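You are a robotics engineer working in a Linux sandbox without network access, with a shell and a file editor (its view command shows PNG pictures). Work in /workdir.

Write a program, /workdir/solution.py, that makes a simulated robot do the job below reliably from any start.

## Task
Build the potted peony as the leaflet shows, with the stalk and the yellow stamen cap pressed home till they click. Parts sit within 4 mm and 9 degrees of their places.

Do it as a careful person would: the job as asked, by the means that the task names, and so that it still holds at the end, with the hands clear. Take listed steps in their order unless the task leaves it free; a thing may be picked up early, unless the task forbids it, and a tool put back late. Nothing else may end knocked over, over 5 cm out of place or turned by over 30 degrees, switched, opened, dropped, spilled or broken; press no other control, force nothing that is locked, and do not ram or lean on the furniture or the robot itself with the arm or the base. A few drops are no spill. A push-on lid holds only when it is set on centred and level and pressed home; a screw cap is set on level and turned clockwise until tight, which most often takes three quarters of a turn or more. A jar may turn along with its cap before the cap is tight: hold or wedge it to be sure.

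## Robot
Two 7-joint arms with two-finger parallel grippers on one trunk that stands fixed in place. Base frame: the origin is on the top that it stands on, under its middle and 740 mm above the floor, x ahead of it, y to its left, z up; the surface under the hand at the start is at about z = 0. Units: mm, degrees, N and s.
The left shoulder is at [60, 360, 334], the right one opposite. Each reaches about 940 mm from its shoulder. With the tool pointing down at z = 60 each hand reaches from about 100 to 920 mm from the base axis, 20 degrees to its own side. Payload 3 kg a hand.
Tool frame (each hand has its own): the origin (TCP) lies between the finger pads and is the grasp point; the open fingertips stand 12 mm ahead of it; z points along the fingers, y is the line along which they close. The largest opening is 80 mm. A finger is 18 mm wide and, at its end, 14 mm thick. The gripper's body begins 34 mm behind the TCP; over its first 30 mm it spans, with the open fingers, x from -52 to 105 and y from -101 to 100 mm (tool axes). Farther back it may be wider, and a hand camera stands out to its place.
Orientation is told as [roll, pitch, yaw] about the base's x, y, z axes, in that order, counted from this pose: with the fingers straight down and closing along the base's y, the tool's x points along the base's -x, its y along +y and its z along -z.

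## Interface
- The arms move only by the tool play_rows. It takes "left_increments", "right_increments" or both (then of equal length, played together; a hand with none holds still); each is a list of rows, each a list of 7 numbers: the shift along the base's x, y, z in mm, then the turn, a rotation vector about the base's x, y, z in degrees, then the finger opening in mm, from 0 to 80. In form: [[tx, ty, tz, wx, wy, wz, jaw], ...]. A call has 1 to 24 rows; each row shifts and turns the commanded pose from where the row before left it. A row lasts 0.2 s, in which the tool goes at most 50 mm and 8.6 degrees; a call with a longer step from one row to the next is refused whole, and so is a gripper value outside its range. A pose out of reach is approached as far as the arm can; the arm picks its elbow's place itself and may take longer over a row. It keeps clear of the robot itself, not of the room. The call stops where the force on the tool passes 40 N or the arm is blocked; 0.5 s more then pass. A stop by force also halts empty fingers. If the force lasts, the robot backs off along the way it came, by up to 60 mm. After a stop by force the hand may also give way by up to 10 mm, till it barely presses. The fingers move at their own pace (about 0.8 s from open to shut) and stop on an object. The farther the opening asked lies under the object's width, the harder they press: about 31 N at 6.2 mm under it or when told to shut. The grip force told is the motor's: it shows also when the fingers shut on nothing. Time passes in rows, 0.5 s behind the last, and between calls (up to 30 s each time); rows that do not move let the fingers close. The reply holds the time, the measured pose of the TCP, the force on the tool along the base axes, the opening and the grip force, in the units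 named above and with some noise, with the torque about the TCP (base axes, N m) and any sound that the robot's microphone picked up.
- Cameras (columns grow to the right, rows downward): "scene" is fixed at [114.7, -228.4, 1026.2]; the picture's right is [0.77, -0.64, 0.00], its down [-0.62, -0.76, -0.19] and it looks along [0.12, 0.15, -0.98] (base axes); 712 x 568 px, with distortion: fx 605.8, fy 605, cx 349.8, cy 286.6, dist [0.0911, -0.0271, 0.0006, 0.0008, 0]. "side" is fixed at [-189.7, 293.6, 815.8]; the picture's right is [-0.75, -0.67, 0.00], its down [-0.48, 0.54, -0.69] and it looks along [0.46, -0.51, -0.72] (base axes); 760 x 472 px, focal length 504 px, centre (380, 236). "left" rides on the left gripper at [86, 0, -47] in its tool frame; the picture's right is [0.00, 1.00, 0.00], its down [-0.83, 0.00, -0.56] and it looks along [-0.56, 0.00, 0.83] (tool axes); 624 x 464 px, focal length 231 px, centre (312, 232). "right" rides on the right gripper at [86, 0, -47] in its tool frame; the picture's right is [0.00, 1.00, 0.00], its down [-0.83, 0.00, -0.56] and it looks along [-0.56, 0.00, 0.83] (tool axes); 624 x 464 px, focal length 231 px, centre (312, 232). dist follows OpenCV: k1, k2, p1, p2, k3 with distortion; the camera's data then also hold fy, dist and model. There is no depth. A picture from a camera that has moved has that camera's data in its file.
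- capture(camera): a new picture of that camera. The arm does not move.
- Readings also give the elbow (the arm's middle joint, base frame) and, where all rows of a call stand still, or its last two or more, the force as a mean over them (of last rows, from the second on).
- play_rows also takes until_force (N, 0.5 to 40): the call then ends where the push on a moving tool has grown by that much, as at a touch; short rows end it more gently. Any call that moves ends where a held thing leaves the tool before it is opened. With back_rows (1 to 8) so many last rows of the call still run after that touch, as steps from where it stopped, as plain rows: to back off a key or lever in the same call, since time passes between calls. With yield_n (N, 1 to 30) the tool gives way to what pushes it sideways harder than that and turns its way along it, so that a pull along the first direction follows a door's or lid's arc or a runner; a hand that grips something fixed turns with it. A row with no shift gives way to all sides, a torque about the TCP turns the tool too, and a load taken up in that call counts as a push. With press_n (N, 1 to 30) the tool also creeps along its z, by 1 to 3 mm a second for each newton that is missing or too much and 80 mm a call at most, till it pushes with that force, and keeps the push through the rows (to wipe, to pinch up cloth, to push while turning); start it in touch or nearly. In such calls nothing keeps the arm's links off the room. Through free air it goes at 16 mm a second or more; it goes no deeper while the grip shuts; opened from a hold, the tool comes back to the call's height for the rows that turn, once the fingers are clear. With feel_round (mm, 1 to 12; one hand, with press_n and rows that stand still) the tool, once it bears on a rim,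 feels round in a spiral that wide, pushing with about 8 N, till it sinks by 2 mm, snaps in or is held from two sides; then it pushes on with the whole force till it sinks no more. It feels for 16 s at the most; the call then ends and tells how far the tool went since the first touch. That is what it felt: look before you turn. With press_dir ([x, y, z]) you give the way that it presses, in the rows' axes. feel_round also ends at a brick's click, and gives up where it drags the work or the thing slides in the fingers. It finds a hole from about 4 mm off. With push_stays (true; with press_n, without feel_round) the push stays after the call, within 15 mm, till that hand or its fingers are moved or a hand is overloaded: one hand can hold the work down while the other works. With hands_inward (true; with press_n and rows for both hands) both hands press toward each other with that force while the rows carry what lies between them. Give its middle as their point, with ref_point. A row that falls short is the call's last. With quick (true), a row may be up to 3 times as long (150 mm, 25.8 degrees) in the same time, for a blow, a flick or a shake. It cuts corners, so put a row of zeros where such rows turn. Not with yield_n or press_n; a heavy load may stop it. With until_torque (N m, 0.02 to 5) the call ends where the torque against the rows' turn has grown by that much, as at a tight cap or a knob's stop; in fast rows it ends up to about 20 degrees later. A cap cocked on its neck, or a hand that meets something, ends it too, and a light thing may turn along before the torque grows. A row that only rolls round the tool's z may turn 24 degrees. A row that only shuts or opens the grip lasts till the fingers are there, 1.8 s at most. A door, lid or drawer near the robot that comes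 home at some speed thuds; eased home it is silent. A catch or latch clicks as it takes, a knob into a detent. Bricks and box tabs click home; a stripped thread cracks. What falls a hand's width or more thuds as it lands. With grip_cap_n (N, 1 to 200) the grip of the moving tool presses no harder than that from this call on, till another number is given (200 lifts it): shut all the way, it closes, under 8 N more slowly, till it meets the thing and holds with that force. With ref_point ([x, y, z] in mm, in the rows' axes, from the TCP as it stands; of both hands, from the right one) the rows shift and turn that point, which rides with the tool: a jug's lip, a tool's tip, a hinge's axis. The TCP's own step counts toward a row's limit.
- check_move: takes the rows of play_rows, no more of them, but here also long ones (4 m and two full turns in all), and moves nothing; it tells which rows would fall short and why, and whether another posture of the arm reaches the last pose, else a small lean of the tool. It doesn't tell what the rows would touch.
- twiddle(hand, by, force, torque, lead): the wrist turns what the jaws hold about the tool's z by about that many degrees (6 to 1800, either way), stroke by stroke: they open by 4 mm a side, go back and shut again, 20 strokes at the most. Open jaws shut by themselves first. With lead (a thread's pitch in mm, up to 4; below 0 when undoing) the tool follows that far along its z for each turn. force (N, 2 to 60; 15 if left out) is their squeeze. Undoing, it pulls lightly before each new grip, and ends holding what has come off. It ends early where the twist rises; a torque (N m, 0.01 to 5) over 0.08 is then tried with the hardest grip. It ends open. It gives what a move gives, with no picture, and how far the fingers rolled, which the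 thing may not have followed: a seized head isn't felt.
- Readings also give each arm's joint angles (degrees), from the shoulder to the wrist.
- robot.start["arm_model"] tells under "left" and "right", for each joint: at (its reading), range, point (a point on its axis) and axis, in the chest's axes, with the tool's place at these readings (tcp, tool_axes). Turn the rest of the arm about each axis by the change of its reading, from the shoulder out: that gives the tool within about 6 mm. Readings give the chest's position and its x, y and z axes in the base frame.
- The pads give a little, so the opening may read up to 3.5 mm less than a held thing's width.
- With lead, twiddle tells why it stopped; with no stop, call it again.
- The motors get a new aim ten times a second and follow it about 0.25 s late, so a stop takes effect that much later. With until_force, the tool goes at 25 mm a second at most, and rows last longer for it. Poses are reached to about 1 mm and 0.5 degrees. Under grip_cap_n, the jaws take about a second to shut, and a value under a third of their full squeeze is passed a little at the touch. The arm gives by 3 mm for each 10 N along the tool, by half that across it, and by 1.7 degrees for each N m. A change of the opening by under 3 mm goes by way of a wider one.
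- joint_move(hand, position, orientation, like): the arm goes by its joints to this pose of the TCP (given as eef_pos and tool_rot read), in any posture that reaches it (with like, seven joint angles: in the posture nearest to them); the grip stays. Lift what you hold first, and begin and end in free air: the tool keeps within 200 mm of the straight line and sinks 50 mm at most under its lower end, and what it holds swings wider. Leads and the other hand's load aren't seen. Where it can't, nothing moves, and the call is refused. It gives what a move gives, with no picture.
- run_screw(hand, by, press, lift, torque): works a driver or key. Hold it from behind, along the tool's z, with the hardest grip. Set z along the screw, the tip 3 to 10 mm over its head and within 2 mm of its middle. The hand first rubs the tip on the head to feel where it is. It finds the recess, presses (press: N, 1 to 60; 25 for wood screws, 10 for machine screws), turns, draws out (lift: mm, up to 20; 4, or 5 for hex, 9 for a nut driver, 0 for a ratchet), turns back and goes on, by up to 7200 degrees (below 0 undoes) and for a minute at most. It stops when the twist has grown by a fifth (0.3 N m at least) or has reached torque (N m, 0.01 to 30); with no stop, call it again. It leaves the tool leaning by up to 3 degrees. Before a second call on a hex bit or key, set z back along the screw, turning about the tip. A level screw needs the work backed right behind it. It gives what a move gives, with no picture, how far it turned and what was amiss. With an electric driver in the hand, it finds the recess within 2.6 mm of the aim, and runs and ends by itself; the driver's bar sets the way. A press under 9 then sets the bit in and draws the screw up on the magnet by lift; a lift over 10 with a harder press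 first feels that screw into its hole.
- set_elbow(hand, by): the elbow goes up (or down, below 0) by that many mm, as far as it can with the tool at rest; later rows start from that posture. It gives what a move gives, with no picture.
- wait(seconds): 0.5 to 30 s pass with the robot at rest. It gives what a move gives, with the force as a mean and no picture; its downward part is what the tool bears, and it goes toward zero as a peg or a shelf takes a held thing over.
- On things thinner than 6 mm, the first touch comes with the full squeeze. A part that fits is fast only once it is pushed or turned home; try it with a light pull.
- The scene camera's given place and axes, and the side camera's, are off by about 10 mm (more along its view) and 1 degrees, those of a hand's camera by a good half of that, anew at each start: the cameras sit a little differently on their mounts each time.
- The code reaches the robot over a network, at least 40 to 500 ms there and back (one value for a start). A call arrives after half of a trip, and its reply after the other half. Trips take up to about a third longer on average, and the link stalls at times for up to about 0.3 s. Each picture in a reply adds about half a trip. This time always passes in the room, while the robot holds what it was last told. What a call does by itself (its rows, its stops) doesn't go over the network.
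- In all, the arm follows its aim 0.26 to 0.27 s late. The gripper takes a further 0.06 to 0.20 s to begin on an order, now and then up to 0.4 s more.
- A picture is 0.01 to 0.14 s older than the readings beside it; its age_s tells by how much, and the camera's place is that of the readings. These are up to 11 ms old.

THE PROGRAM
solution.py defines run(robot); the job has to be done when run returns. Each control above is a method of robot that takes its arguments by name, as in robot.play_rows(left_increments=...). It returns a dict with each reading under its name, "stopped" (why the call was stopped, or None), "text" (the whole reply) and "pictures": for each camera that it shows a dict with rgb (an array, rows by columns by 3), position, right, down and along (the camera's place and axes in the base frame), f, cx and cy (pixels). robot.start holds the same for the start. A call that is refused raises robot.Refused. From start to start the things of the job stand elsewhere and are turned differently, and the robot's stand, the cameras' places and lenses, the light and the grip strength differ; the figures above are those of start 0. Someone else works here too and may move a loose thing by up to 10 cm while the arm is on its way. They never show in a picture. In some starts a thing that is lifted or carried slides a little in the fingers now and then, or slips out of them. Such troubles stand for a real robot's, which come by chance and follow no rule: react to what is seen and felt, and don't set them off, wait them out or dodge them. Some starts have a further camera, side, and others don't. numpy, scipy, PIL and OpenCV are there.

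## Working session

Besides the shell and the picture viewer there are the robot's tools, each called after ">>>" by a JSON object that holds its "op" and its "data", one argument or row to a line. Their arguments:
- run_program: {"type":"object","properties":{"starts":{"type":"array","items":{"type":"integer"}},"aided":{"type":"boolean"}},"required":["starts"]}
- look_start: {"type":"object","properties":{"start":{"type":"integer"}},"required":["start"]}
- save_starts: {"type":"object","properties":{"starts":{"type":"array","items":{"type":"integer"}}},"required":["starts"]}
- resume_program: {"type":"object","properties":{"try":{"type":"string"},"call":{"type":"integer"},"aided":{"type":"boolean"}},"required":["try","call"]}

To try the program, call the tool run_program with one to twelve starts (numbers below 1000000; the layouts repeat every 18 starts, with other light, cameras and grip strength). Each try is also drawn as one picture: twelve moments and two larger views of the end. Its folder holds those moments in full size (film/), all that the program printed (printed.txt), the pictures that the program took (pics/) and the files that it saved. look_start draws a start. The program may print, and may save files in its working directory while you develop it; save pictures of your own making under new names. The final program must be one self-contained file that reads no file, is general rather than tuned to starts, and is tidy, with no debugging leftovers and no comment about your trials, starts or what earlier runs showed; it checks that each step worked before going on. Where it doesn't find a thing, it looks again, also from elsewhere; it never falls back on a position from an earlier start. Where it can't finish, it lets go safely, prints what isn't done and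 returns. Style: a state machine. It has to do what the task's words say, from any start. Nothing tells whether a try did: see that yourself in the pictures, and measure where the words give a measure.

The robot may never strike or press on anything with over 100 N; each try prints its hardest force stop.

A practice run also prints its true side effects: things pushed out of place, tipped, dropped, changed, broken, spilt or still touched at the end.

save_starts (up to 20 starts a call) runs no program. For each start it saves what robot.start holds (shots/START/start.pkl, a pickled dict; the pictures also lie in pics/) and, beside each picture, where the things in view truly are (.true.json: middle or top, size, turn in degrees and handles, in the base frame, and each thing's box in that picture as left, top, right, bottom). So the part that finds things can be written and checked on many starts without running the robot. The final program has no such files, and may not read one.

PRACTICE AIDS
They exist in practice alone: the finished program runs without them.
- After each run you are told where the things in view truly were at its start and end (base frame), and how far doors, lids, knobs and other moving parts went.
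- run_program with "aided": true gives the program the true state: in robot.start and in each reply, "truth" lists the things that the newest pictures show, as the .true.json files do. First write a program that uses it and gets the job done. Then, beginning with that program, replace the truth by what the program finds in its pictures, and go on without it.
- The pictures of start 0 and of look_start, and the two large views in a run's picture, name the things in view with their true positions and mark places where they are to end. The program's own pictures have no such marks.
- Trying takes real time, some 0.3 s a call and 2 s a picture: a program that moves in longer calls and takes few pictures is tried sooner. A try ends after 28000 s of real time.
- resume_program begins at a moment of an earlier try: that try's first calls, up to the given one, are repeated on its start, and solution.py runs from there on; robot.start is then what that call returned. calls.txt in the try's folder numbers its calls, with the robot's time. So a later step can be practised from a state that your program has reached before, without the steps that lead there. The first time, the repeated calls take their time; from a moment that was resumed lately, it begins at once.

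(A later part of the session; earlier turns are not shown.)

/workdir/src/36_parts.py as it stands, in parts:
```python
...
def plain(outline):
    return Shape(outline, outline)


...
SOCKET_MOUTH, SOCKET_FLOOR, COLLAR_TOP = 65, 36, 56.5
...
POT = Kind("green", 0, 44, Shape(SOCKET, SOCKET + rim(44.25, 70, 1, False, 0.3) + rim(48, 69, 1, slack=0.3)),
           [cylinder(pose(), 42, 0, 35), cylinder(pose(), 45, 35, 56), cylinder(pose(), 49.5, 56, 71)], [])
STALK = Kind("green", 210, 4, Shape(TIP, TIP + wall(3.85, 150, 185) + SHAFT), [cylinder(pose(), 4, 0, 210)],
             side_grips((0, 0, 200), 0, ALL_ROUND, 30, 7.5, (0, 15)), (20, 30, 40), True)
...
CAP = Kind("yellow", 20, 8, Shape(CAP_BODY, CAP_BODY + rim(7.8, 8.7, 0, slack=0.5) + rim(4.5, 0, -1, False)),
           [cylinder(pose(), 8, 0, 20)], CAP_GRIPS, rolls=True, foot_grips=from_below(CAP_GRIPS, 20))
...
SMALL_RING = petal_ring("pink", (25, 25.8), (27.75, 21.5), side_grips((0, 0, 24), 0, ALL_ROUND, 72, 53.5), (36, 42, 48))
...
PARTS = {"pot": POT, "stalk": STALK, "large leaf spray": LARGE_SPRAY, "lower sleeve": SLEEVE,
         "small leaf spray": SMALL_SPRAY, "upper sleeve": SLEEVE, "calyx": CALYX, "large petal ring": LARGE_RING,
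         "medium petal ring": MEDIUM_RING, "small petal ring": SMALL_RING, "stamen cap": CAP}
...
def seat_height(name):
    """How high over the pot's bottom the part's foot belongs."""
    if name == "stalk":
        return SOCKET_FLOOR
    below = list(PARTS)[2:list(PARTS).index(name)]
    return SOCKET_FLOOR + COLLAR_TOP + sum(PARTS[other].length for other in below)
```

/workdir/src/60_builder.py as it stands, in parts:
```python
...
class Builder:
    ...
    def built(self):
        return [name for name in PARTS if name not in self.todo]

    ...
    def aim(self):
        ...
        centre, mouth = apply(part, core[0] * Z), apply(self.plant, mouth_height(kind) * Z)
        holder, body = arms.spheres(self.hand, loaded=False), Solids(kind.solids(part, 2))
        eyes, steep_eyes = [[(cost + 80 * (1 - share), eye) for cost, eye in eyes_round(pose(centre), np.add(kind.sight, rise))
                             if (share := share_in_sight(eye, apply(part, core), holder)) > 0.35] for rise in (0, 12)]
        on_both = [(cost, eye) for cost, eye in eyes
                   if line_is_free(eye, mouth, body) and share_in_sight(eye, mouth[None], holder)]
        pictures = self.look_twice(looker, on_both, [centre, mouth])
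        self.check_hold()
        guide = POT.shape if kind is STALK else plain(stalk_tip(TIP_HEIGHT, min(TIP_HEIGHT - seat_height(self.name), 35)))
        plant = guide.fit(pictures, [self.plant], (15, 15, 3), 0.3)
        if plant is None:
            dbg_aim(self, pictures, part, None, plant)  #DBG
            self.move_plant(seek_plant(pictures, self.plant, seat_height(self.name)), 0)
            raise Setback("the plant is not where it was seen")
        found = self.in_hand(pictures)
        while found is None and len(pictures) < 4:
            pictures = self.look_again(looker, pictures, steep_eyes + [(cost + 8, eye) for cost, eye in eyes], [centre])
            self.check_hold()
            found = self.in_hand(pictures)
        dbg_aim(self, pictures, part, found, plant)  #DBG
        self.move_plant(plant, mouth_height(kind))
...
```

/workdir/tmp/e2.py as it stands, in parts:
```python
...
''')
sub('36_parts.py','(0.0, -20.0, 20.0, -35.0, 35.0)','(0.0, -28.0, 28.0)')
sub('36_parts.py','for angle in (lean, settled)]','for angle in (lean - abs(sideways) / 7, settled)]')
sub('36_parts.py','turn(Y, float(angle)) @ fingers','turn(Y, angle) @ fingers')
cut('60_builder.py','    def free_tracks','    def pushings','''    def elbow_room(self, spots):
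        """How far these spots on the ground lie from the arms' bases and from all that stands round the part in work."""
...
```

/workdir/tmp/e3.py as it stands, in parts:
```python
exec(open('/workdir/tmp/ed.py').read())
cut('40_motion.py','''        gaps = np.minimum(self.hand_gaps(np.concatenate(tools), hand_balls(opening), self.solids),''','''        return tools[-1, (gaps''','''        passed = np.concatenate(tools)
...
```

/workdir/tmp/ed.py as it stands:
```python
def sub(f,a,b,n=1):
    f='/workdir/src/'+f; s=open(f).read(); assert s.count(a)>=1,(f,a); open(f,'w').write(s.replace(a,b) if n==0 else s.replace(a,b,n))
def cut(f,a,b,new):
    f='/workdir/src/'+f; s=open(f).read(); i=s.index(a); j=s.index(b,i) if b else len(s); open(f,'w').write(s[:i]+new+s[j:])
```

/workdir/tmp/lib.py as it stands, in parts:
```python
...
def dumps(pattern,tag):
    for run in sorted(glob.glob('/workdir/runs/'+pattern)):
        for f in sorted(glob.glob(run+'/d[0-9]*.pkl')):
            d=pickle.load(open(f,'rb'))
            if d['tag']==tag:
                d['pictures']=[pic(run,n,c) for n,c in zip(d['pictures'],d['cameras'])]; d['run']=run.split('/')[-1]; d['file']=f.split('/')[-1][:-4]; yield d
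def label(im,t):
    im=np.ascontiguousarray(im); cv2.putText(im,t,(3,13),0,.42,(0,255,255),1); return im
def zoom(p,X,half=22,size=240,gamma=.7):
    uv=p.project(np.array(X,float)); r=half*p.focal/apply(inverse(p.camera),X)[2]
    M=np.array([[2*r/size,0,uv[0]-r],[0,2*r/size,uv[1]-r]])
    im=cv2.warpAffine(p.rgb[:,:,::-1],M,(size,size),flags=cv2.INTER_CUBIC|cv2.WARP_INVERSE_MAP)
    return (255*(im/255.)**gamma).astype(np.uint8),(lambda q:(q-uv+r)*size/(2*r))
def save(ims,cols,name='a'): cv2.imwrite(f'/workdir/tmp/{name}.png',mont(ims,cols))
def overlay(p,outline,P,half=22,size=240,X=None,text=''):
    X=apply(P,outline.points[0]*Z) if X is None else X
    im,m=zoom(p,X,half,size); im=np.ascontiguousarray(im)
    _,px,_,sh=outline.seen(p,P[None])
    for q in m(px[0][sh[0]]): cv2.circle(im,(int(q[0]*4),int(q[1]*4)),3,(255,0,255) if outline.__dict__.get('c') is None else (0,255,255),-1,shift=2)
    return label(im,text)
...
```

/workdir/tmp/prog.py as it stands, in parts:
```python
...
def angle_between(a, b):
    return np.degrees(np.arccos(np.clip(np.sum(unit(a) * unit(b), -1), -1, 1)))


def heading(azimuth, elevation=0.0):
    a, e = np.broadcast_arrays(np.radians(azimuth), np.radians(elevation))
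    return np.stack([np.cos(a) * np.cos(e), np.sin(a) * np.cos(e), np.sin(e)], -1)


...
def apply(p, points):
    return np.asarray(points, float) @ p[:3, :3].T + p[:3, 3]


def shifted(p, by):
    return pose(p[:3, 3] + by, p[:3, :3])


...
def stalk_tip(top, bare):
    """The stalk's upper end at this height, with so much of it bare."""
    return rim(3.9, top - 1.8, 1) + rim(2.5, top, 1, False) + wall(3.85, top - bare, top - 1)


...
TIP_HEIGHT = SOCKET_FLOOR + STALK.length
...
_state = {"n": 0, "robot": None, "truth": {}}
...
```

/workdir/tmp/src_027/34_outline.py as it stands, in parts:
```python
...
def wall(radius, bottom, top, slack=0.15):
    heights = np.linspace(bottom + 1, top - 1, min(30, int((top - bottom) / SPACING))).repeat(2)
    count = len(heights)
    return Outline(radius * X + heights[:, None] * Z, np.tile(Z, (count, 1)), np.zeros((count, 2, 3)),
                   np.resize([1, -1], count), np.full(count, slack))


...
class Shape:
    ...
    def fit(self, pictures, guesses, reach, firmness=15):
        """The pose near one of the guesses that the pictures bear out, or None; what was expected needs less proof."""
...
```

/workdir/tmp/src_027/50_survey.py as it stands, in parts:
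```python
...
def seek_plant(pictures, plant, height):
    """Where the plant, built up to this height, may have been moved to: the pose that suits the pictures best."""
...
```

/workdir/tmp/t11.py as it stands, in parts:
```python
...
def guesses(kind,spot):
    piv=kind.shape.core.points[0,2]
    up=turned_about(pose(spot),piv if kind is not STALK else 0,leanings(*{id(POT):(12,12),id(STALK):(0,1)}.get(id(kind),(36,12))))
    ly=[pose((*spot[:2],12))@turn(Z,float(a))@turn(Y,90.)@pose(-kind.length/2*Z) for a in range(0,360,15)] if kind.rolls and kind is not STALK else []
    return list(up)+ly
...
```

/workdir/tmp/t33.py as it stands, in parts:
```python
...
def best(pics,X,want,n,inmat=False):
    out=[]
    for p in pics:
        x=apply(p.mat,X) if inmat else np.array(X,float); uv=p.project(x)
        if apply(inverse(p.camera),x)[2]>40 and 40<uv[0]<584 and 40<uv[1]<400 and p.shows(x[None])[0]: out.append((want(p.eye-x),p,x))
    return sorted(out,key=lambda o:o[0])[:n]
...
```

```bash
cd /workdir; cat src/34_outline.py; sed -n '/def seek_plant/,/^def /p' src/50_survey.py
```

```text
# ---------------------------------------------------------------------------------------------------- outlines

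SPACING = 1.3


@dataclass
class Outline:
    """Points on a part's edges, in the part's frame.

    A point shows if one of its two faces is turned to the camera. One with a side lies on the left or right
    silhouette of a round wall. The slack tells how far the true edge may lie off the point.
    """
    points: np.ndarray
    tangents: np.ndarray
    faces: np.ndarray
    sides: np.ndarray
    slack: np.ndarray

    def __add__(self, other):
        return Outline(*[np.concatenate(pair) for pair in zip(vars(self).values(), vars(other).values())])

    def seen(self, picture, poses):
        """For each pose: the points, their pixels, the direction across the edge there, and which of them show."""
        rotations, places = poses[:, :3, :3], poses[:, None, :3, 3]
        eye = (picture.eye - places) @ rotations
        grazing = self.points[:, 0] / np.hypot(eye[..., 0], eye[..., 1])
        round_by = np.arctan2(eye[..., 1], eye[..., 0]) + self.sides * np.arccos(np.clip(grazing, -1, 1))
        on_wall = heading(np.degrees(round_by)) * self.points[:, :1] + self.points * Z
        local = np.where(self.sides[:, None] == 0, self.points, on_wall)
        points = local @ rotations.transpose(0, 2, 1) + places
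        pixels = picture.project(points)
        along = picture.project(points + 0.1 * self.tangents @ rotations.transpose(0, 2, 1)) - pixels
        across = along[..., ::-1] * [1, -1] / (np.linalg.norm(along, axis=-1, keepdims=True) + 1e-9)
        facing = np.einsum("pni,nki->pnk", unit(eye - local), self.faces).max(-1) > 0.08
        return points, pixels, across, np.where(self.sides == 0, facing, grazing < 0.5) & picture.shows(points)


def rim(radius, z, face, outward=True, slack=0.15):
    """A round edge of an end face that looks up (1) or down (-1); an outward one also shows from the side."""
    radial = circle(1, 0, min(60, int(2 * np.pi * radius / SPACING)))
    end = np.tile(face * Z, (len(radial), 1))
    return Outline(radius * radial + z * Z, np.cross(Z, radial), np.stack([end, radial if outward else end], 1),
                   np.zeros(len(radial)), np.full(len(radial), slack))


def wall(radius, bottom, top, slack=0.15):
    heights = np.linspace(bottom + 1, top - 1, min(30, int((top - bottom) / SPACING))).repeat(2)
    count = len(heights)
    return Outline(radius * X + heights[:, None] * Z, np.tile(Z, (count, 1)), np.zeros((count, 2, 3)),
                   np.resize([1, -1], count), np.full(count, slack))


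def tube(radius, bore, bottom, top):
    return (rim(radius, top, 1) + rim(bore, top, 1, False) + wall(radius, bottom, top)
            + rim(radius, bottom, -1) + rim(bore, bottom, -1, False))


def leaves(margin, count, slack=0.3):
    """Leaves all round, the first along x, from points on one margin of it."""
    curve = CubicSpline(np.linspace(0, 1, len(margin)), margin)
    shares = np.linspace(0.08, 0.95, int(margin[-1][0] / 4) + 3)
    copies = [turn(Z, 360 * k / count)[:3, :3] * [1, side, 1] for k in range(count) for side in (1, -1)]
    points = np.concatenate([curve(shares) @ c.T for c in copies])
    return Outline(points, np.concatenate([unit(curve(shares, 1)) @ c.T for c in copies]),
                   np.tile([Z, -Z], (len(points), 1, 1)), np.zeros(len(points)), np.full(len(points), slack))


def doubled(across):
    return np.stack([across[..., 0] ** 2 - across[..., 1] ** 2, 2 * across[..., 0] * across[..., 1]], -1)


def agreement(outline, pictures, poses, wide=False):
    """How well edges in the pictures run along the outline at each pose: the sum, and over how many points."""
    total, count = 0, 0
    for picture in pictures:
        _, pixels, across, shown = outline.seen(picture, poses)
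        likeness = (sample(picture.wide_edges if wide else picture.edges, pixels) * doubled(across)).sum(-1)
        total, count = total + (likeness * shown).sum(1), count + shown.sum(1)
    return total, count


def best_shift(outline, pictures, guess, reach):
    """The guess shifted, within the reach along each axis, to where the outline fits best, and its merit."""
    shifts = np.stack(np.meshgrid(*[np.linspace(-r, r, 2 * int(r / 0.7) + 1) for r in reach]), -1).reshape(-1, 3)
    pivot, merits = apply(guess, outline.points[0] * Z), np.zeros(len(shifts))
    for picture in pictures:
        _, pixels, across, shown = [a[0] for a in outline.seen(picture, guess[None])]
        if not shown.any():
            continue
        moves = np.clip(picture.project(pivot + shifts) - picture.project(pivot), -100, 100)
        corner, start = np.floor(pixels[shown].min(0)), np.floor(moves.min(0))
        spots = np.round(pixels[shown] - corner).astype(int)
        stencil = np.zeros((*(spots.max(0)[::-1] + 1), 2), np.float32)
        np.add.at(stencil, (spots[:, 1], spots[:, 0]), doubled(across[shown]))
        size = (spots.max(0) + moves.max(0) - start).astype(int) + 3
        window = cv2.warpAffine(picture.edges, np.c_[np.eye(2), -corner - start], tuple(size))
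        merits += sample(cv2.matchTemplate(window, stencil, cv2.TM_CCORR), moves - start) - 0.3 * shown.sum()
    return merits.max(), shifted(guess, shifts[merits.argmax()])


def turned_about(p, pivot, rotations):
    """The pose turned about a point on its z, by each of the rotations in its own axes."""
    return p @ pose(pivot * Z) @ rotations @ pose(-pivot * Z)


def leanings(most, step):
    """Rotations that lean z in all directions, by up to so many degrees."""
    return np.array([pose()] + [turn(heading(azimuth), float(step * k)) for k in range(1, int(most / step) + 1)
                                for azimuth in np.arange(6 * k) * 60 / k])


def refine(outline, pictures, guess, firmness):
    """The pose that lays the outline on the nearest edges; its axis stays within about so many degrees."""
    found, steps = guess, np.arange(-5, 5.1, 0.5)
    for width in 2.5, 2, 1.5, 1.2, 1, 1, 1:
        pivot = apply(found, outline.points[0] * Z)
        axis = np.outer(found[:3, 2], found[:3, 2])
        terms = [np.eye(3, 6) * 0.3, np.c_[np.zeros((3, 3)), (np.eye(3) - axis) * 57 / firmness + 5 * axis]]
        misses = [np.zeros(3), np.cross(found[:3, 2], guess[:3, 2]) * 57 / firmness]
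        for picture in pictures:
            points, pixels, across, shown = [a[0] for a in outline.seen(picture, found[None])]
            points, pixels, across = points[shown], pixels[shown], across[shown]
            lines = pixels[:, None] + steps[:, None] * across[:, None]
            dx, dy = [sample(slope, lines) * across[:, None, [k]] for k, slope in enumerate(picture.slopes)]
            strength = np.linalg.norm(dx + dy, axis=-1)
            before, peak, after = strength[:, :-2], strength[:, 1:-1], strength[:, 2:]
            offsets = steps[1:-1] + 0.25 * (after - before) / np.maximum(2 * peak - before - after, 1e-6)
            rates = np.stack([((picture.project(points + 0.01 * way) - pixels) * across).sum(1) * 100
                              for way in np.eye(3)], 1)
            slack = np.hypot(outline.slack[shown] * np.linalg.norm(rates, axis=1), 0.3)[:, None]
            trust = ((peak >= before) & (peak > after)) * peak ** 2 / (peak ** 2 + FAINT ** 2) \
                * np.exp(-0.5 * (offsets / (2 * width * slack)) ** 2)
            pick = np.arange(len(points)), trust.argmax(1)
            weights = np.sqrt(trust[pick]) / slack[:, 0] / 3
            terms.append(np.c_[rates, np.cross(points - pivot, rates)] * weights[:, None])
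            misses.append(offsets[pick] * weights)
        step = np.linalg.lstsq(np.concatenate(terms), np.concatenate(misses), rcond=None)[0]
        found = pose(pivot + step[:3], Rotation.from_rotvec(step[3:]).as_matrix()) @ pose(-pivot) @ found
    return found


@dataclass(eq=False)
class Shape:
    """What a thing is known by in a picture: a small core, and all its edges, which repeat so often round its axis."""
    core: Outline
    whole: Outline
    folds: int = 0

    def swing(self, pictures, guess):
        """The guess leant and spun about its core to where the far edges fit best."""
        spins = turn(Z, np.arange(0, 360 / self.folds, 3.0) if self.folds else np.zeros(1))
        rotations = (leanings(12, 3)[:, None] @ spins).reshape(-1, 4, 4)
        poses = turned_about(guess, self.core.points[0, 2], rotations)
        total, count = agreement(self.whole, pictures, poses, wide=True)
        return poses[np.argmax(total - 0.2 * count)]

    def merit(self, pictures, place):
        total, count = agreement(self.whole, pictures, place[None])
        return total[0] - 0.3 * count[0]

    def fit(self, pictures, guesses, reach, firmness=15):
        """The pose near one of the guesses that the pictures bear out, or None; what was expected needs less proof."""
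        placed = sorted((best_shift(self.core, pictures, guess, reach) for guess in guesses), key=lambda p: -p[0])
        poses = [refine(self.core, pictures, p, min(firmness, 5)) for _, p in placed[:4]]
        if self.whole is not self.core:
            poses = [refine(self.whole, pictures, self.swing(pictures, p), firmness) for p in poses]
        best = max(poses, key=lambda p: self.merit(pictures, p))
        total, count = np.array([agreement(self.core, [picture], best[None]) for picture in pictures])[..., 0].T
        surprise = np.linalg.norm(apply(best - guesses[0], self.core.points[0] * Z))
        need = count * (0.38 if len(guesses) == 1 and surprise < 2.5 else 0.5)
        dbg_fit(self, pictures, poses, best, total, count)  #DBG
        return best if (total >= 0.8 * need).all() and total.sum() > need.sum() and count.min() >= 20 else None

    def still_at(self, picture, place):
        """Whether the picture gives no cause to doubt that the thing is at this place."""
        nearest = best_shift(self.whole, [picture], place, (2, 2, 0))[1]
        total, count = agreement(self.whole, [picture], nearest[None])
        dbg("  still at", total / np.maximum(count, 1), count, nearest[:3, 3] - place[:3, 3])  #DBG
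        return count[0] < 25 or total[0] > 0.3 * count[0]


def seek_plant(pictures, plant, height):
    """Where the plant, built up to this height, may have been moved to: the pose that suits the pictures best."""
    outline = POT.shape.whole + wall(40, 25, 45, 1.0)
    if height > SOCKET_FLOOR:
        outline += stalk_tip(TIP_HEIGHT, TIP_HEIGHT - height)
    steps = np.arange(-112, 113, 3.5)
    poses = np.array([shifted(plant, (x, y, 0)) for x in steps for y in steps if np.hypot(x, y) < 114])
    total, count = agreement(outline, pictures, poses, wide=True)
    best = np.argmax(total - 0.2 * count)
    dbg("  plant sought", total[best] / max(count[best], 1), count[best], poses[best])  #DBG
    return poses[best] if total[best] > 0.4 * count[best] + 10 else plant


def line_is_free(eye, point, solids, from_point=12):
```

```bash
cd /workdir; for d in runs/021_* runs/023_* runs/025_*; do echo -n "$d: "; awk '/ aim \[.stamen/{getline; sub(/.*fit /,""); printf "%s | ", substr($0,1,40)}' $d/printed.txt; echo; done; sed -n '/ aim \[.stamen/,/thread/p' runs/025_start7/printed.txt | cut -c1-150
```

```text
runs/021_start36: [128, 129] [0.55 0.61] [42. 42.] [23.] [ | 
runs/021_start37: [100, 101] [0.55 0.58] [42. 42.] [22.] [ | 
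runs/021_start38: [103, 104] [0.5 0.6] [42. 42.] [21.] [34 | 
runs/021_start39: [111, 112] [0.64 0.5 ] [42. 42.] [23.] [ | 
runs/021_start41: [102, 103] [0.61 0.61] [42. 42.] [26.] [ | 
runs/021_start43: [97, 98] [0.6  0.47] [42. 42.] [20.] [24 | 
runs/021_start44: [87, 88] [0.56 0.52] [42. 42.] [20.] [37 | 
runs/021_start45: [113, 114] [0.58 0.55] [42. 42.] [22.] [ | 
runs/021_start51: [103, 104] [0.53 0.54] [42. 42.] [20.] [ | 
runs/023_start40: [89, 90] [0.54 0.59] [42. 42.] [22.] [31 | 
runs/023_start42: [119, 120] [0.65 0.58] [42. 42.] [26.] [ | 
runs/023_start46: [91, 92] [0.46 0.6 ] [42. 42.] [19.] [17 | 
runs/023_start47: [92, 93] [0.58 0.57] [42. 42.] [23.] [32 | [97, 98] [0.68 0.64] [42. 42.] [30.] [32 | 
runs/023_start48: 
runs/023_start49: [100, 101] [0.53 0.37] [42. 42.] [13.] [ | 
runs/023_start50: [91, 92] [0.52 0.48] [42. 42.] [17.] [29 | [96, 97] [0.52 0.55] [42. 42.] [20.] [29 | 
runs/023_start52: [91, 92] [0.61 0.6 ] [42. 42.] [26.] [37 | 
runs/023_start53: [87, 88] [0.53 0.5 ] [42. 42.] [18.] [34 | 
runs/025_start17: [127, 128] [0.57 0.67] [42. 42.] [27.] [ | 
runs/025_start48: 
runs/025_start7: [122, 123] [0.38 0.43] [42. 42.] [9.] [2 | [127, 128] [0.52 0.48] [42. 42.] [17.] [ | [129, 130] [0.44 0.56] [42. 42.] [17.] [ | [131, 132] [0.44 0.47] [42. 42.] [13.] [ | 
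runs/025_start9: [130, 131] [0.58 0.55] [42. 42.] [22.] [ | 
[1487.6 c762] aim ['stamen cap'] right s136 cpu 306
[1502.0 c771]   fit [122, 123] [0.38 0.43] [42. 42.] [9.] [245.  -44.7   9.4] z[ 0. -0.  1.]
[1502.0 c771]   eyes [(122, 137), (58, 138)]
[1502.0 c771]   plant sought 0.20 528 [241.5 -42.    6.3] z[ 0. -0.  1.]
stamen cap: the plant is not where it was seen
[1502.0 c771] recover ['stamen cap'] right s137 cpu 309
[1502.0 c771] deliver ['stamen cap'] right s138 cpu 309
[1502.0 c771] move_aside ['stamen cap'] right s139 cpu 309
[1518.9 c778] find ['stamen cap'] right s140 cpu 310
[1535.9 c787]   fit [124, 125] [0.97 0.98] [78. 78.] [107.  99. 107. 107.] [ 394.6 -149.     8.3] z[0.001 0.003 1.   ]
[1535.9 c787]   bore 0.98
[1535.9 c787] pick ['stamen cap'] left s141 cpu 314
[1551.0 c793]   still at [0.85] [95] [0. 0. 0.]
[1559.3 c799]   shut 14.50 15 [ 0.05 -0.14  0.3 ] 0.00
[1561.9 c801] deliver ['stamen cap'] right s142 cpu 316
[1561.9 c801] carry ['stamen cap'] right s143 cpu 316
[1567.3 c804] aim ['stamen cap'] right s144 cpu 316
[1579.9 c812]   fit [127, 128] [0.52 0.48] [42. 42.] [17.] [245.3 -45.6   8.9] z[ 0. -0.  1.]
[1579.9 c812]   eyes [(58, 135), (123, 134)]
[1579.9 c812]   plant sought 0.33 528 [245.  -45.5   6.3] z[ 0. -0.  1.]
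stamen cap: the plant is not where it was seen
[1579.9 c812] recover ['stamen cap'] right s145 cpu 320
[1579.9 c812] deliver ['stamen cap'] right s146 cpu 320
[1579.9 c812] carry ['stamen cap'] right s147 cpu 320
[1591.2 c816] aim ['stamen cap'] right s148 cpu 320
[1599.6 c822]   fit [129, 130] [0.44 0.56] [42. 42.] [17.] [245.6 -44.2   9.8] z[ 0. -0.  1.]
[1599.6 c822]   eyes [(38, 141), (82, 134)]
[1599.6 c822]   plant sought 0.27 528 [245.  -42.    6.3] z[ 0. -0.  1.]
stamen cap: the plant is not where it was seen
[1599.6 c822] recover ['stamen cap'] right s149 cpu 324
[1599.6 c822] deliver ['stamen cap'] right s150 cpu 324
[1599.6 c822] carry ['stamen cap'] right s151 cpu 324
[1608.5 c825] aim ['stamen cap'] right s152 cpu 325
[1617.4 c832]   fit [131, 132] [0.44 0.47] [42. 42.] [13.] [245.4 -46.6   7.8] z[-0. -0.  1.]
[1617.4 c832]   fit [131, 132] [0.75 0.68] [53. 56.] [46. 47. 47. 47.] [244.9 -46.  315. ] z[0.013 0.103 0.995]
[1617.4 c832]   eyes [(58, 138), (100, 135)]
[1617.4 c832]   in hand [-0.04 -0.19 -0.74] tilt 0.06 tcp r,h 0.17 22.26 lean 0.06 was 0.00
[1617.4 c832]   plant [ 0.3  -1.11  1.43] [245.32 -46.64 253.76]
[1617.4 c832] thread ['stamen cap'] right s153 cpu 328
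```

```bash
cd /workdir; cat tmp/lib.py | cut -c1-220
```

```text
import sys,glob,pickle,time,subprocess
sys.path[:0]=['/workdir/tmp']
from mont import mont
exec(''.join(open(f).read() for f in sorted(glob.glob('/workdir/src/[0-9]*.py')))+'\nif "run" not in globals(): run=None\n'+open('/workdir/src/dev_tail.py').read())
def pic(run,n,camera=None):
    d=pickle.load(open(f'{run}/p{n:03d}.pkl','rb')); p=Picture.__new__(Picture); p.__dict__.update(d); p.rgb=cv2.imdecode(d['png'],1)
    if camera is not None: p.camera=camera
    return p
def dumps(pattern,tag):
    for run in sorted(glob.glob('/workdir/runs/'+pattern)):
        for f in sorted(glob.glob(run+'/d[0-9]*.pkl')):
            d=pickle.load(open(f,'rb'))
            if d['tag']==tag:
                d['pictures']=[pic(run,n,c) for n,c in zip(d['pictures'],d['cameras'])]; d['run']=run.split('/')[-1]; d['file']=f.split('/')[-1][:-4]; yield d
def label(im,t):
    im=np.ascontiguousarray(im); cv2.putText(im,t,(3,13),0,.42,(0,255,255),1); return im
def zoom(p,X,half=22,size=240,gamma=.7):
    uv=p.project(np.array(X,float)); r=half*p.focal/apply(inverse(p.camera),X)[2]
    M=np.array([[2*r/size,0,uv[0]-r],[0,2*r/size,uv[1]-r]])
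    im=cv2.warpAffine(p.rgb[:,:,::-1],M,(size,size),flags=cv2.INTER_CUBIC|cv2.WARP_INVERSE_MAP)
    return (255*(im/255.)**gamma).astype(np.uint8),(lambda q:(q-uv+r)*size/(2*r))
def save(ims,cols,name='a'): cv2.imwrite(f'/workdir/tmp/{name}.png',mont(ims,cols))
def overlay(p,outline,P,half=22,size=240,X=None,text=''):
    X=apply(P,outline.points[0]*Z) if X is None else X
    im,m=zoom(p,X,half,size); im=np.ascontiguousarray(im)
    _,px,_,sh=outline.seen(p,P[None])
    for q in m(px[0][sh[0]]): cv2.circle(im,(int(q[0]*4),int(q[1]*4)),3,(255,0,255) if outline.__dict__.get('c') is None else (0,255,255),-1,shift=2)
    return label(im,text)
def tpose(t,h):
    c=np.array(t['centre'],float)
    if 'spray' in t['name']: c-=heading(t['yaw'])*(17 if 'large' in t['name'] else 12)
    c[2]=t['foot_top_z'][0]
    return pose(c)@turn(Z,float(t['yaw']))
```

```bash
cd /workdir; cat > tmp/v8.py <<'EOF'
exec(open('/workdir/tmp/lib.py').read())
ims=[]
for pat in ('025_start7','023_start49','023_start46','021_start41'):
  for d in dumps(pat,'aim'):
    if d['name']!='stamen cap': continue
    P=d['plant'] if d['plant'] is not None else d['plant_guess']
    o=stalk_tip(TIP_HEIGHT,9.5)
    for p in d['pictures'][:2]:
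        im,_=zoom(p,apply(P,243*Z),14,200); ims+= [label(im,pat+' %d el %.0f'%(p.number,90-angle_between(p.eye-apply(P,246*Z),Z))), overlay(p,o,P,14,200,apply(P,243*Z))]
save(ims[:28],8)
EOF
OMP_NUM_THREADS=1 python3 tmp/v8.py
```

```text
(no output)
```

View /workdir/tmp/a.png

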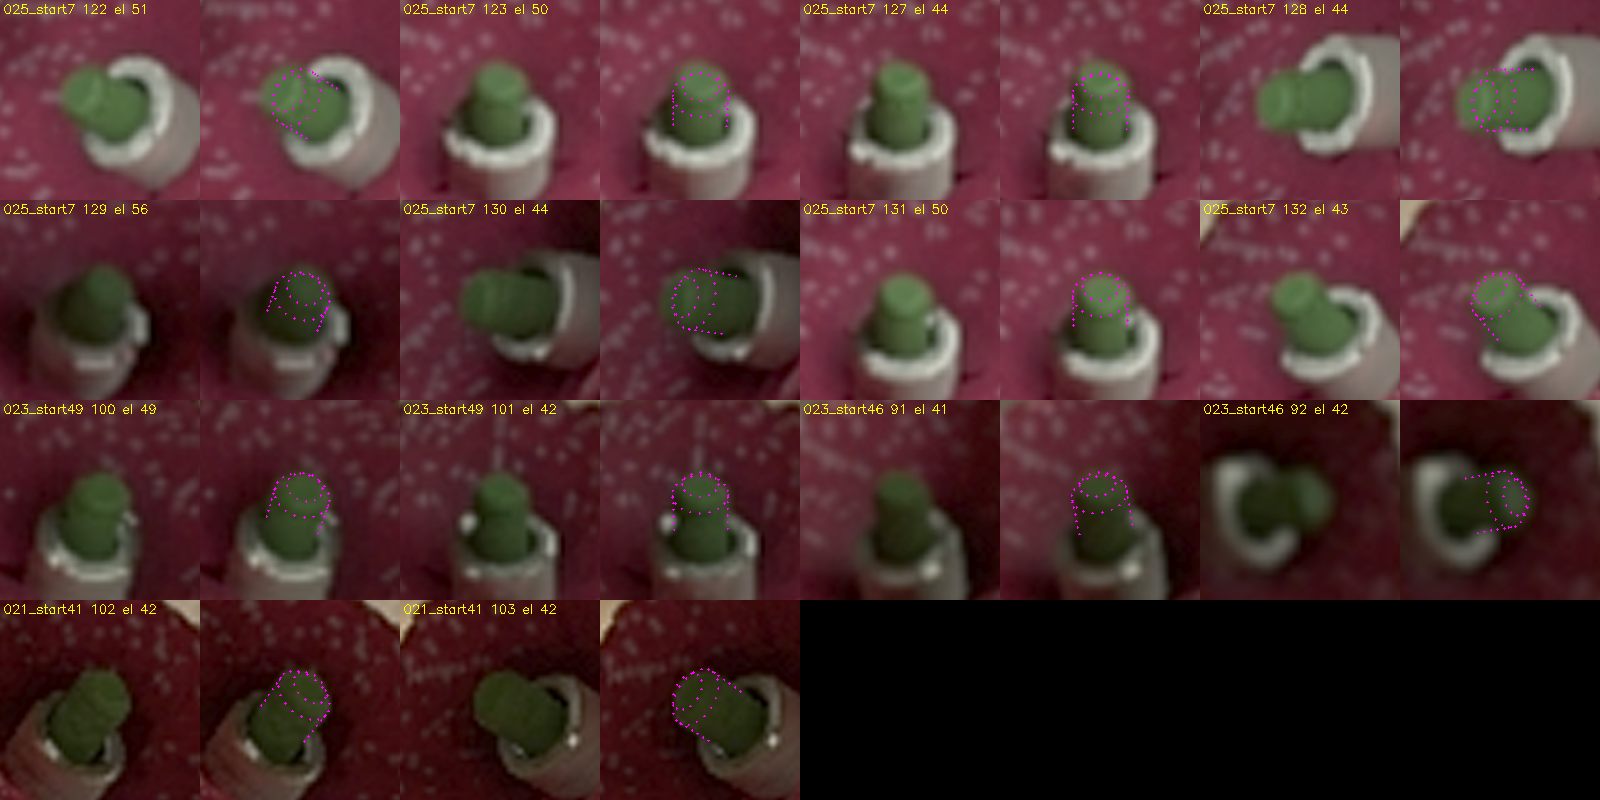

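```bash
cd /workdir; cat > tmp/e4.py <<'EOF'
exec(open('/workdir/tmp/ed.py').read())
sub('34_outline.py','''    def seen(self, picture, poses):''','''    def raised(self, height, play):
        """The outline of a part that sits so high on the stalk, with so much play."""
        return replace(self, points=self.points + height * Z, slack=self.slack + play)

    def seen(self, picture, poses):''')
sub('36_parts.py','''    return SOCKET_FLOOR + COLLAR_TOP + sum(PARTS[other].length for other in below)
''','''    return SOCKET_FLOOR + COLLAR_TOP + sum(PARTS[other].length for other in below)


def guide_for(name):
    """What the part is lined up with: the pot's socket or the stalk's tip, and for the cap also the hub round the tip."""
    if name == "stalk":
        return POT.shape
    tip = stalk_tip(TIP_HEIGHT, min(TIP_HEIGHT - seat_height(name), 35))
    return plain(tip + SMALL_RING.shape.core.raised(seat_height("small petal ring"), 0.8) if PARTS[name] is CAP else tip)
''')
cut('50_survey.py','def seek_plant','    steps = np.arange(-112','''def seek_plant(pictures, plant, built):
    """Where the plant, built of these parts, may have been moved to: the pose that suits the pictures best."""
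    top = PARTS[built[-1]]
    outline = POT.shape.whole + wall(40, 25, 45, 1.0)
    if top.colour != "green":
        outline = top.shape.whole.raised(seat_height(built[-1]), 0.8)
    if top is not POT:
        outline += stalk_tip(TIP_HEIGHT, TIP_HEIGHT - seat_height(list(PARTS)[len(built)]))
''')
cut('60_builder.py','        guide = POT.shape if kind is STALK','        if plant is None:','''        plant = guide_for(self.name).fit(pictures, [self.plant], (15, 15, 3), 0.3)
''')
sub('60_builder.py','seek_plant(pictures, self.plant, seat_height(self.name))','seek_plant(pictures, self.plant, self.built)')
EOF
python3 tmp/e4.py; cat > tmp/v9.py <<'EOF'
exec(open('/workdir/tmp/lib.py').read())
def dbg(*a): _state['last']=a
for pat in ('025_*','023_*','021_*'):
  for d in dumps(pat,'aim'):
    if d['name']!='stamen cap': continue
    ps=d['pictures'][:2]; G=d['plant_guess']
    a=plain(stalk_tip(TIP_HEIGHT,9.5)).fit(ps,[G],(15,15,3),.3); sa=_state['fit'][0]
    b=guide_for('stamen cap').fit(ps,[G],(15,15,3),.3); sb=_state['fit'][0]
    print(d['run'],sa,sb,None if b is None else apply(b,246*Z)-apply(G,246*Z),None if a is None or b is None else apply(b-a,246*Z))
EOF
OMP_NUM_THREADS=1 python3 tmp/v9.py
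```

```text
025_start17 [0.57 0.67] [0.51 0.48] [-0.49 -0.22  0.4 ] [-0.3  -0.08 -0.51]
025_start7 [0.38 0.43] [0.51 0.5 ] [-0.14  0.65  2.37] None
025_start7 [0.52 0.48] [0.45 0.5 ] [ 0.19 -0.13  2.27] None
025_start7 [0.44 0.56] [0.51 0.44] None None
025_start7 [0.44 0.47] [0.47 0.5 ] None None
025_start9 [0.58 0.55] [0.49 0.5 ] [0.46 1.37 0.77] [ 0.1   0.41 -0.45]
023_start40 [0.54 0.59] [0.55 0.45] [-0.77 -0.45  1.42] [ 0.11  0.19 -0.09]
023_start42 [0.65 0.58] [0.5  0.54] [-0.13  0.43  1.22] [ 0.08 -0.12 -0.25]
023_start46 [0.46 0.6 ] [0.43 0.49] [-0.54 -0.19 -0.06] [ 0.02 -0.02 -0.01]
023_start47 [0.58 0.57] [0.53 0.47] [ 0.07 -0.76  0.57] [ 0.09  0.19 -0.14]
023_start47 [0.68 0.64] [0.46 0.51] [0.11 0.54 0.4 ] [ 0.05  0.03 -0.01]
023_start49 [0.53 0.37] [0.45 0.38] [-0.24  0.68  0.82] [ 0.05  0.3  -0.48]
023_start50 [0.52 0.48] [0.57 0.45] [-1.03 -0.23 -0.65] [-0.02  0.29  0.02]
023_start50 [0.52 0.55] [0.51 0.48] [0.33 1.11 1.01] [-0.2   0.15 -0.26]
023_start52 [0.61 0.6 ] [0.5 0.5] [-0.41  0.8   0.03] [ 0.    0.14 -0.18]
023_start53 [0.53 0.5 ] [0.48 0.47] [-0.04 -0.54 -0.78] [-0.2  -0.54 -0.8 ]
021_start36 [0.55 0.61] [0.54 0.58] [0.8  0.19 0.94] [ 0.03  0.06 -0.08]
021_start37 [0.55 0.58] [0.47 0.53] [ 0.2 -0.2  0.6] [ 0.01 -0.01 -0.06]
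021_start38 [0.5 0.6] [0.53 0.62] [ 0.17 -0.01 -0.9 ] [ 0.05  0.07 -0.08]
021_start39 [0.64 0.5 ] [0.54 0.46] [-1.    0.06  0.17] [-0.11 -0.03 -0.13]
021_start41 [0.61 0.61] [0.43 0.43] [-0.04  0.49  1.28] [-0.03  0.04 -0.07]
021_start43 [0.6  0.47] [0.53 0.52] [-0.65  0.62  0.51] [-0.13  0.24 -0.46]
021_start44 [0.56 0.52] [0.46 0.39] [-0.2  -0.24  0.52] [-0.02 -0.03 -0.12]
021_start45 [0.58 0.55] [0.48 0.58] [-0.19 -0.09  0.9 ] [0.03 0.18 0.06]
021_start51 [0.53 0.54] [0.49 0.41] [-0.32  0.14  0.38] [-0.05  0.05 -0.22]
```

```bash
cd /workdir; cat > tmp/w1.py <<'EOF'
exec(open('/workdir/tmp/lib.py').read())
def dbg(*a): _state['last']=a
r=np.random.default_rng(0); res={}
for pat in ('023_start4[0267]','023_start50'):
  for d in dumps(pat,'aim'):
    if d['plant'] is None: continue
    ps=d['pictures'][:2]; T=d['plant']; G=shifted(T,heading(r.uniform(0,360))*r.uniform(30,95))
    built=list(PARTS)[:list(PARTS).index(d['name'])]
    f=seek_plant(ps,G,built); l=_state['last']
    res.setdefault(d['name'],[]).append('%.2f/%d:%.0f%s'%(l[1],l[2],np.linalg.norm(l[3][:3,3]-T[:3,3]),'' if f is not G else 'x'))
for k,v in res.items(): print('%18s'%k,*v)
EOF
OMP_NUM_THREADS=1 python3 tmp/w1.py
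```

```text
             stalk 0.97/444:1 1.11/444:1 0.95/444:2 0.96/430:1 0.91/444:2
  large leaf spray 0.76/569:3 0.80/624:1 0.81/624:2 0.78/624:1 0.80/624:0 0.68/624:1
      lower sleeve 0.47/589:2 0.41/624:2x 0.46/624:0 0.40/624:1x 0.35/624:2x
  small leaf spray 0.37/604:1x 0.43/624:2 0.41/624:1x 0.42/624:2 0.40/624:1x
      upper sleeve 0.47/624:0 0.38/621:0x 0.30/624:1x 0.35/624:4x 0.37/624:2x
             calyx 0.34/624:2x 0.40/624:2x 0.41/621:1x 0.46/624:2 0.43/624:3
  large petal ring 0.34/624:4x 0.34/624:2x 0.34/624:1x 0.28/624:2x 0.41/624:2x
 medium petal ring 0.55/554:2 0.63/558:1 0.66/558:1 0.63/558:1 0.58/558:2 0.60/534:1 0.56/558:2
  small petal ring 0.64/510:1 0.62/510:1 0.60/510:1 0.61/510:1 0.55/510:2
        stamen cap 0.53/462:1 0.61/462:1 0.50/462:2 0.55/462:1 0.53/462:1 0.60/462:1 0.51/462:3
```

```bash
cd /workdir; cat > tmp/e5.py <<'EOF'
exec(open('/workdir/tmp/ed.py').read())
cut('36_parts.py','def guide_for',None,'''def guide_for(name):
    """What the part is lined up with: the pot's socket, or the bare end of the stalk."""
    return POT.shape if name == "stalk" else plain(stalk_tip(TIP_HEIGHT, min(TIP_HEIGHT - seat_height(name), 35)))


''')
sub('34_outline.py','''        surprise = np.linalg.norm(apply(best - guesses[0], self.core.points[0] * Z))
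        need = count * (0.38 if len(guesses) == 1 and surprise < 2.5 else 0.5)''','''        surprise = np.linalg.norm(apply(best - guesses[0], self.core.points[0] * Z) * [1, 1, 0.5])
        need = count * (0.38 if len(guesses) == 1 and surprise < 3.2 else 0.5)''')
sub('50_survey.py','''    return poses[best] if total[best] > 0.4 * count[best] + 10 else plant''','''    moved = total[best] > 0.24 * count[best] + 10 and np.linalg.norm(poses[best] - plant) > 6
    return poses[best] if moved else plant''')
EOF
python3 tmp/e5.py; tail -12 src/36_parts.py; python3 build.py dev
```

```text
    """How high over the pot's bottom the part's foot belongs."""
    if name == "stalk":
        return SOCKET_FLOOR
    below = list(PARTS)[2:list(PARTS).index(name)]
    return SOCKET_FLOOR + COLLAR_TOP + sum(PARTS[other].length for other in below)


def guide_for(name):
    """What the part is lined up with: the pot's socket, or the bare end of the stalk."""
    return POT.shape if name == "stalk" else plain(stalk_tip(TIP_HEIGHT, min(TIP_HEIGHT - seat_height(name), 35)))
```

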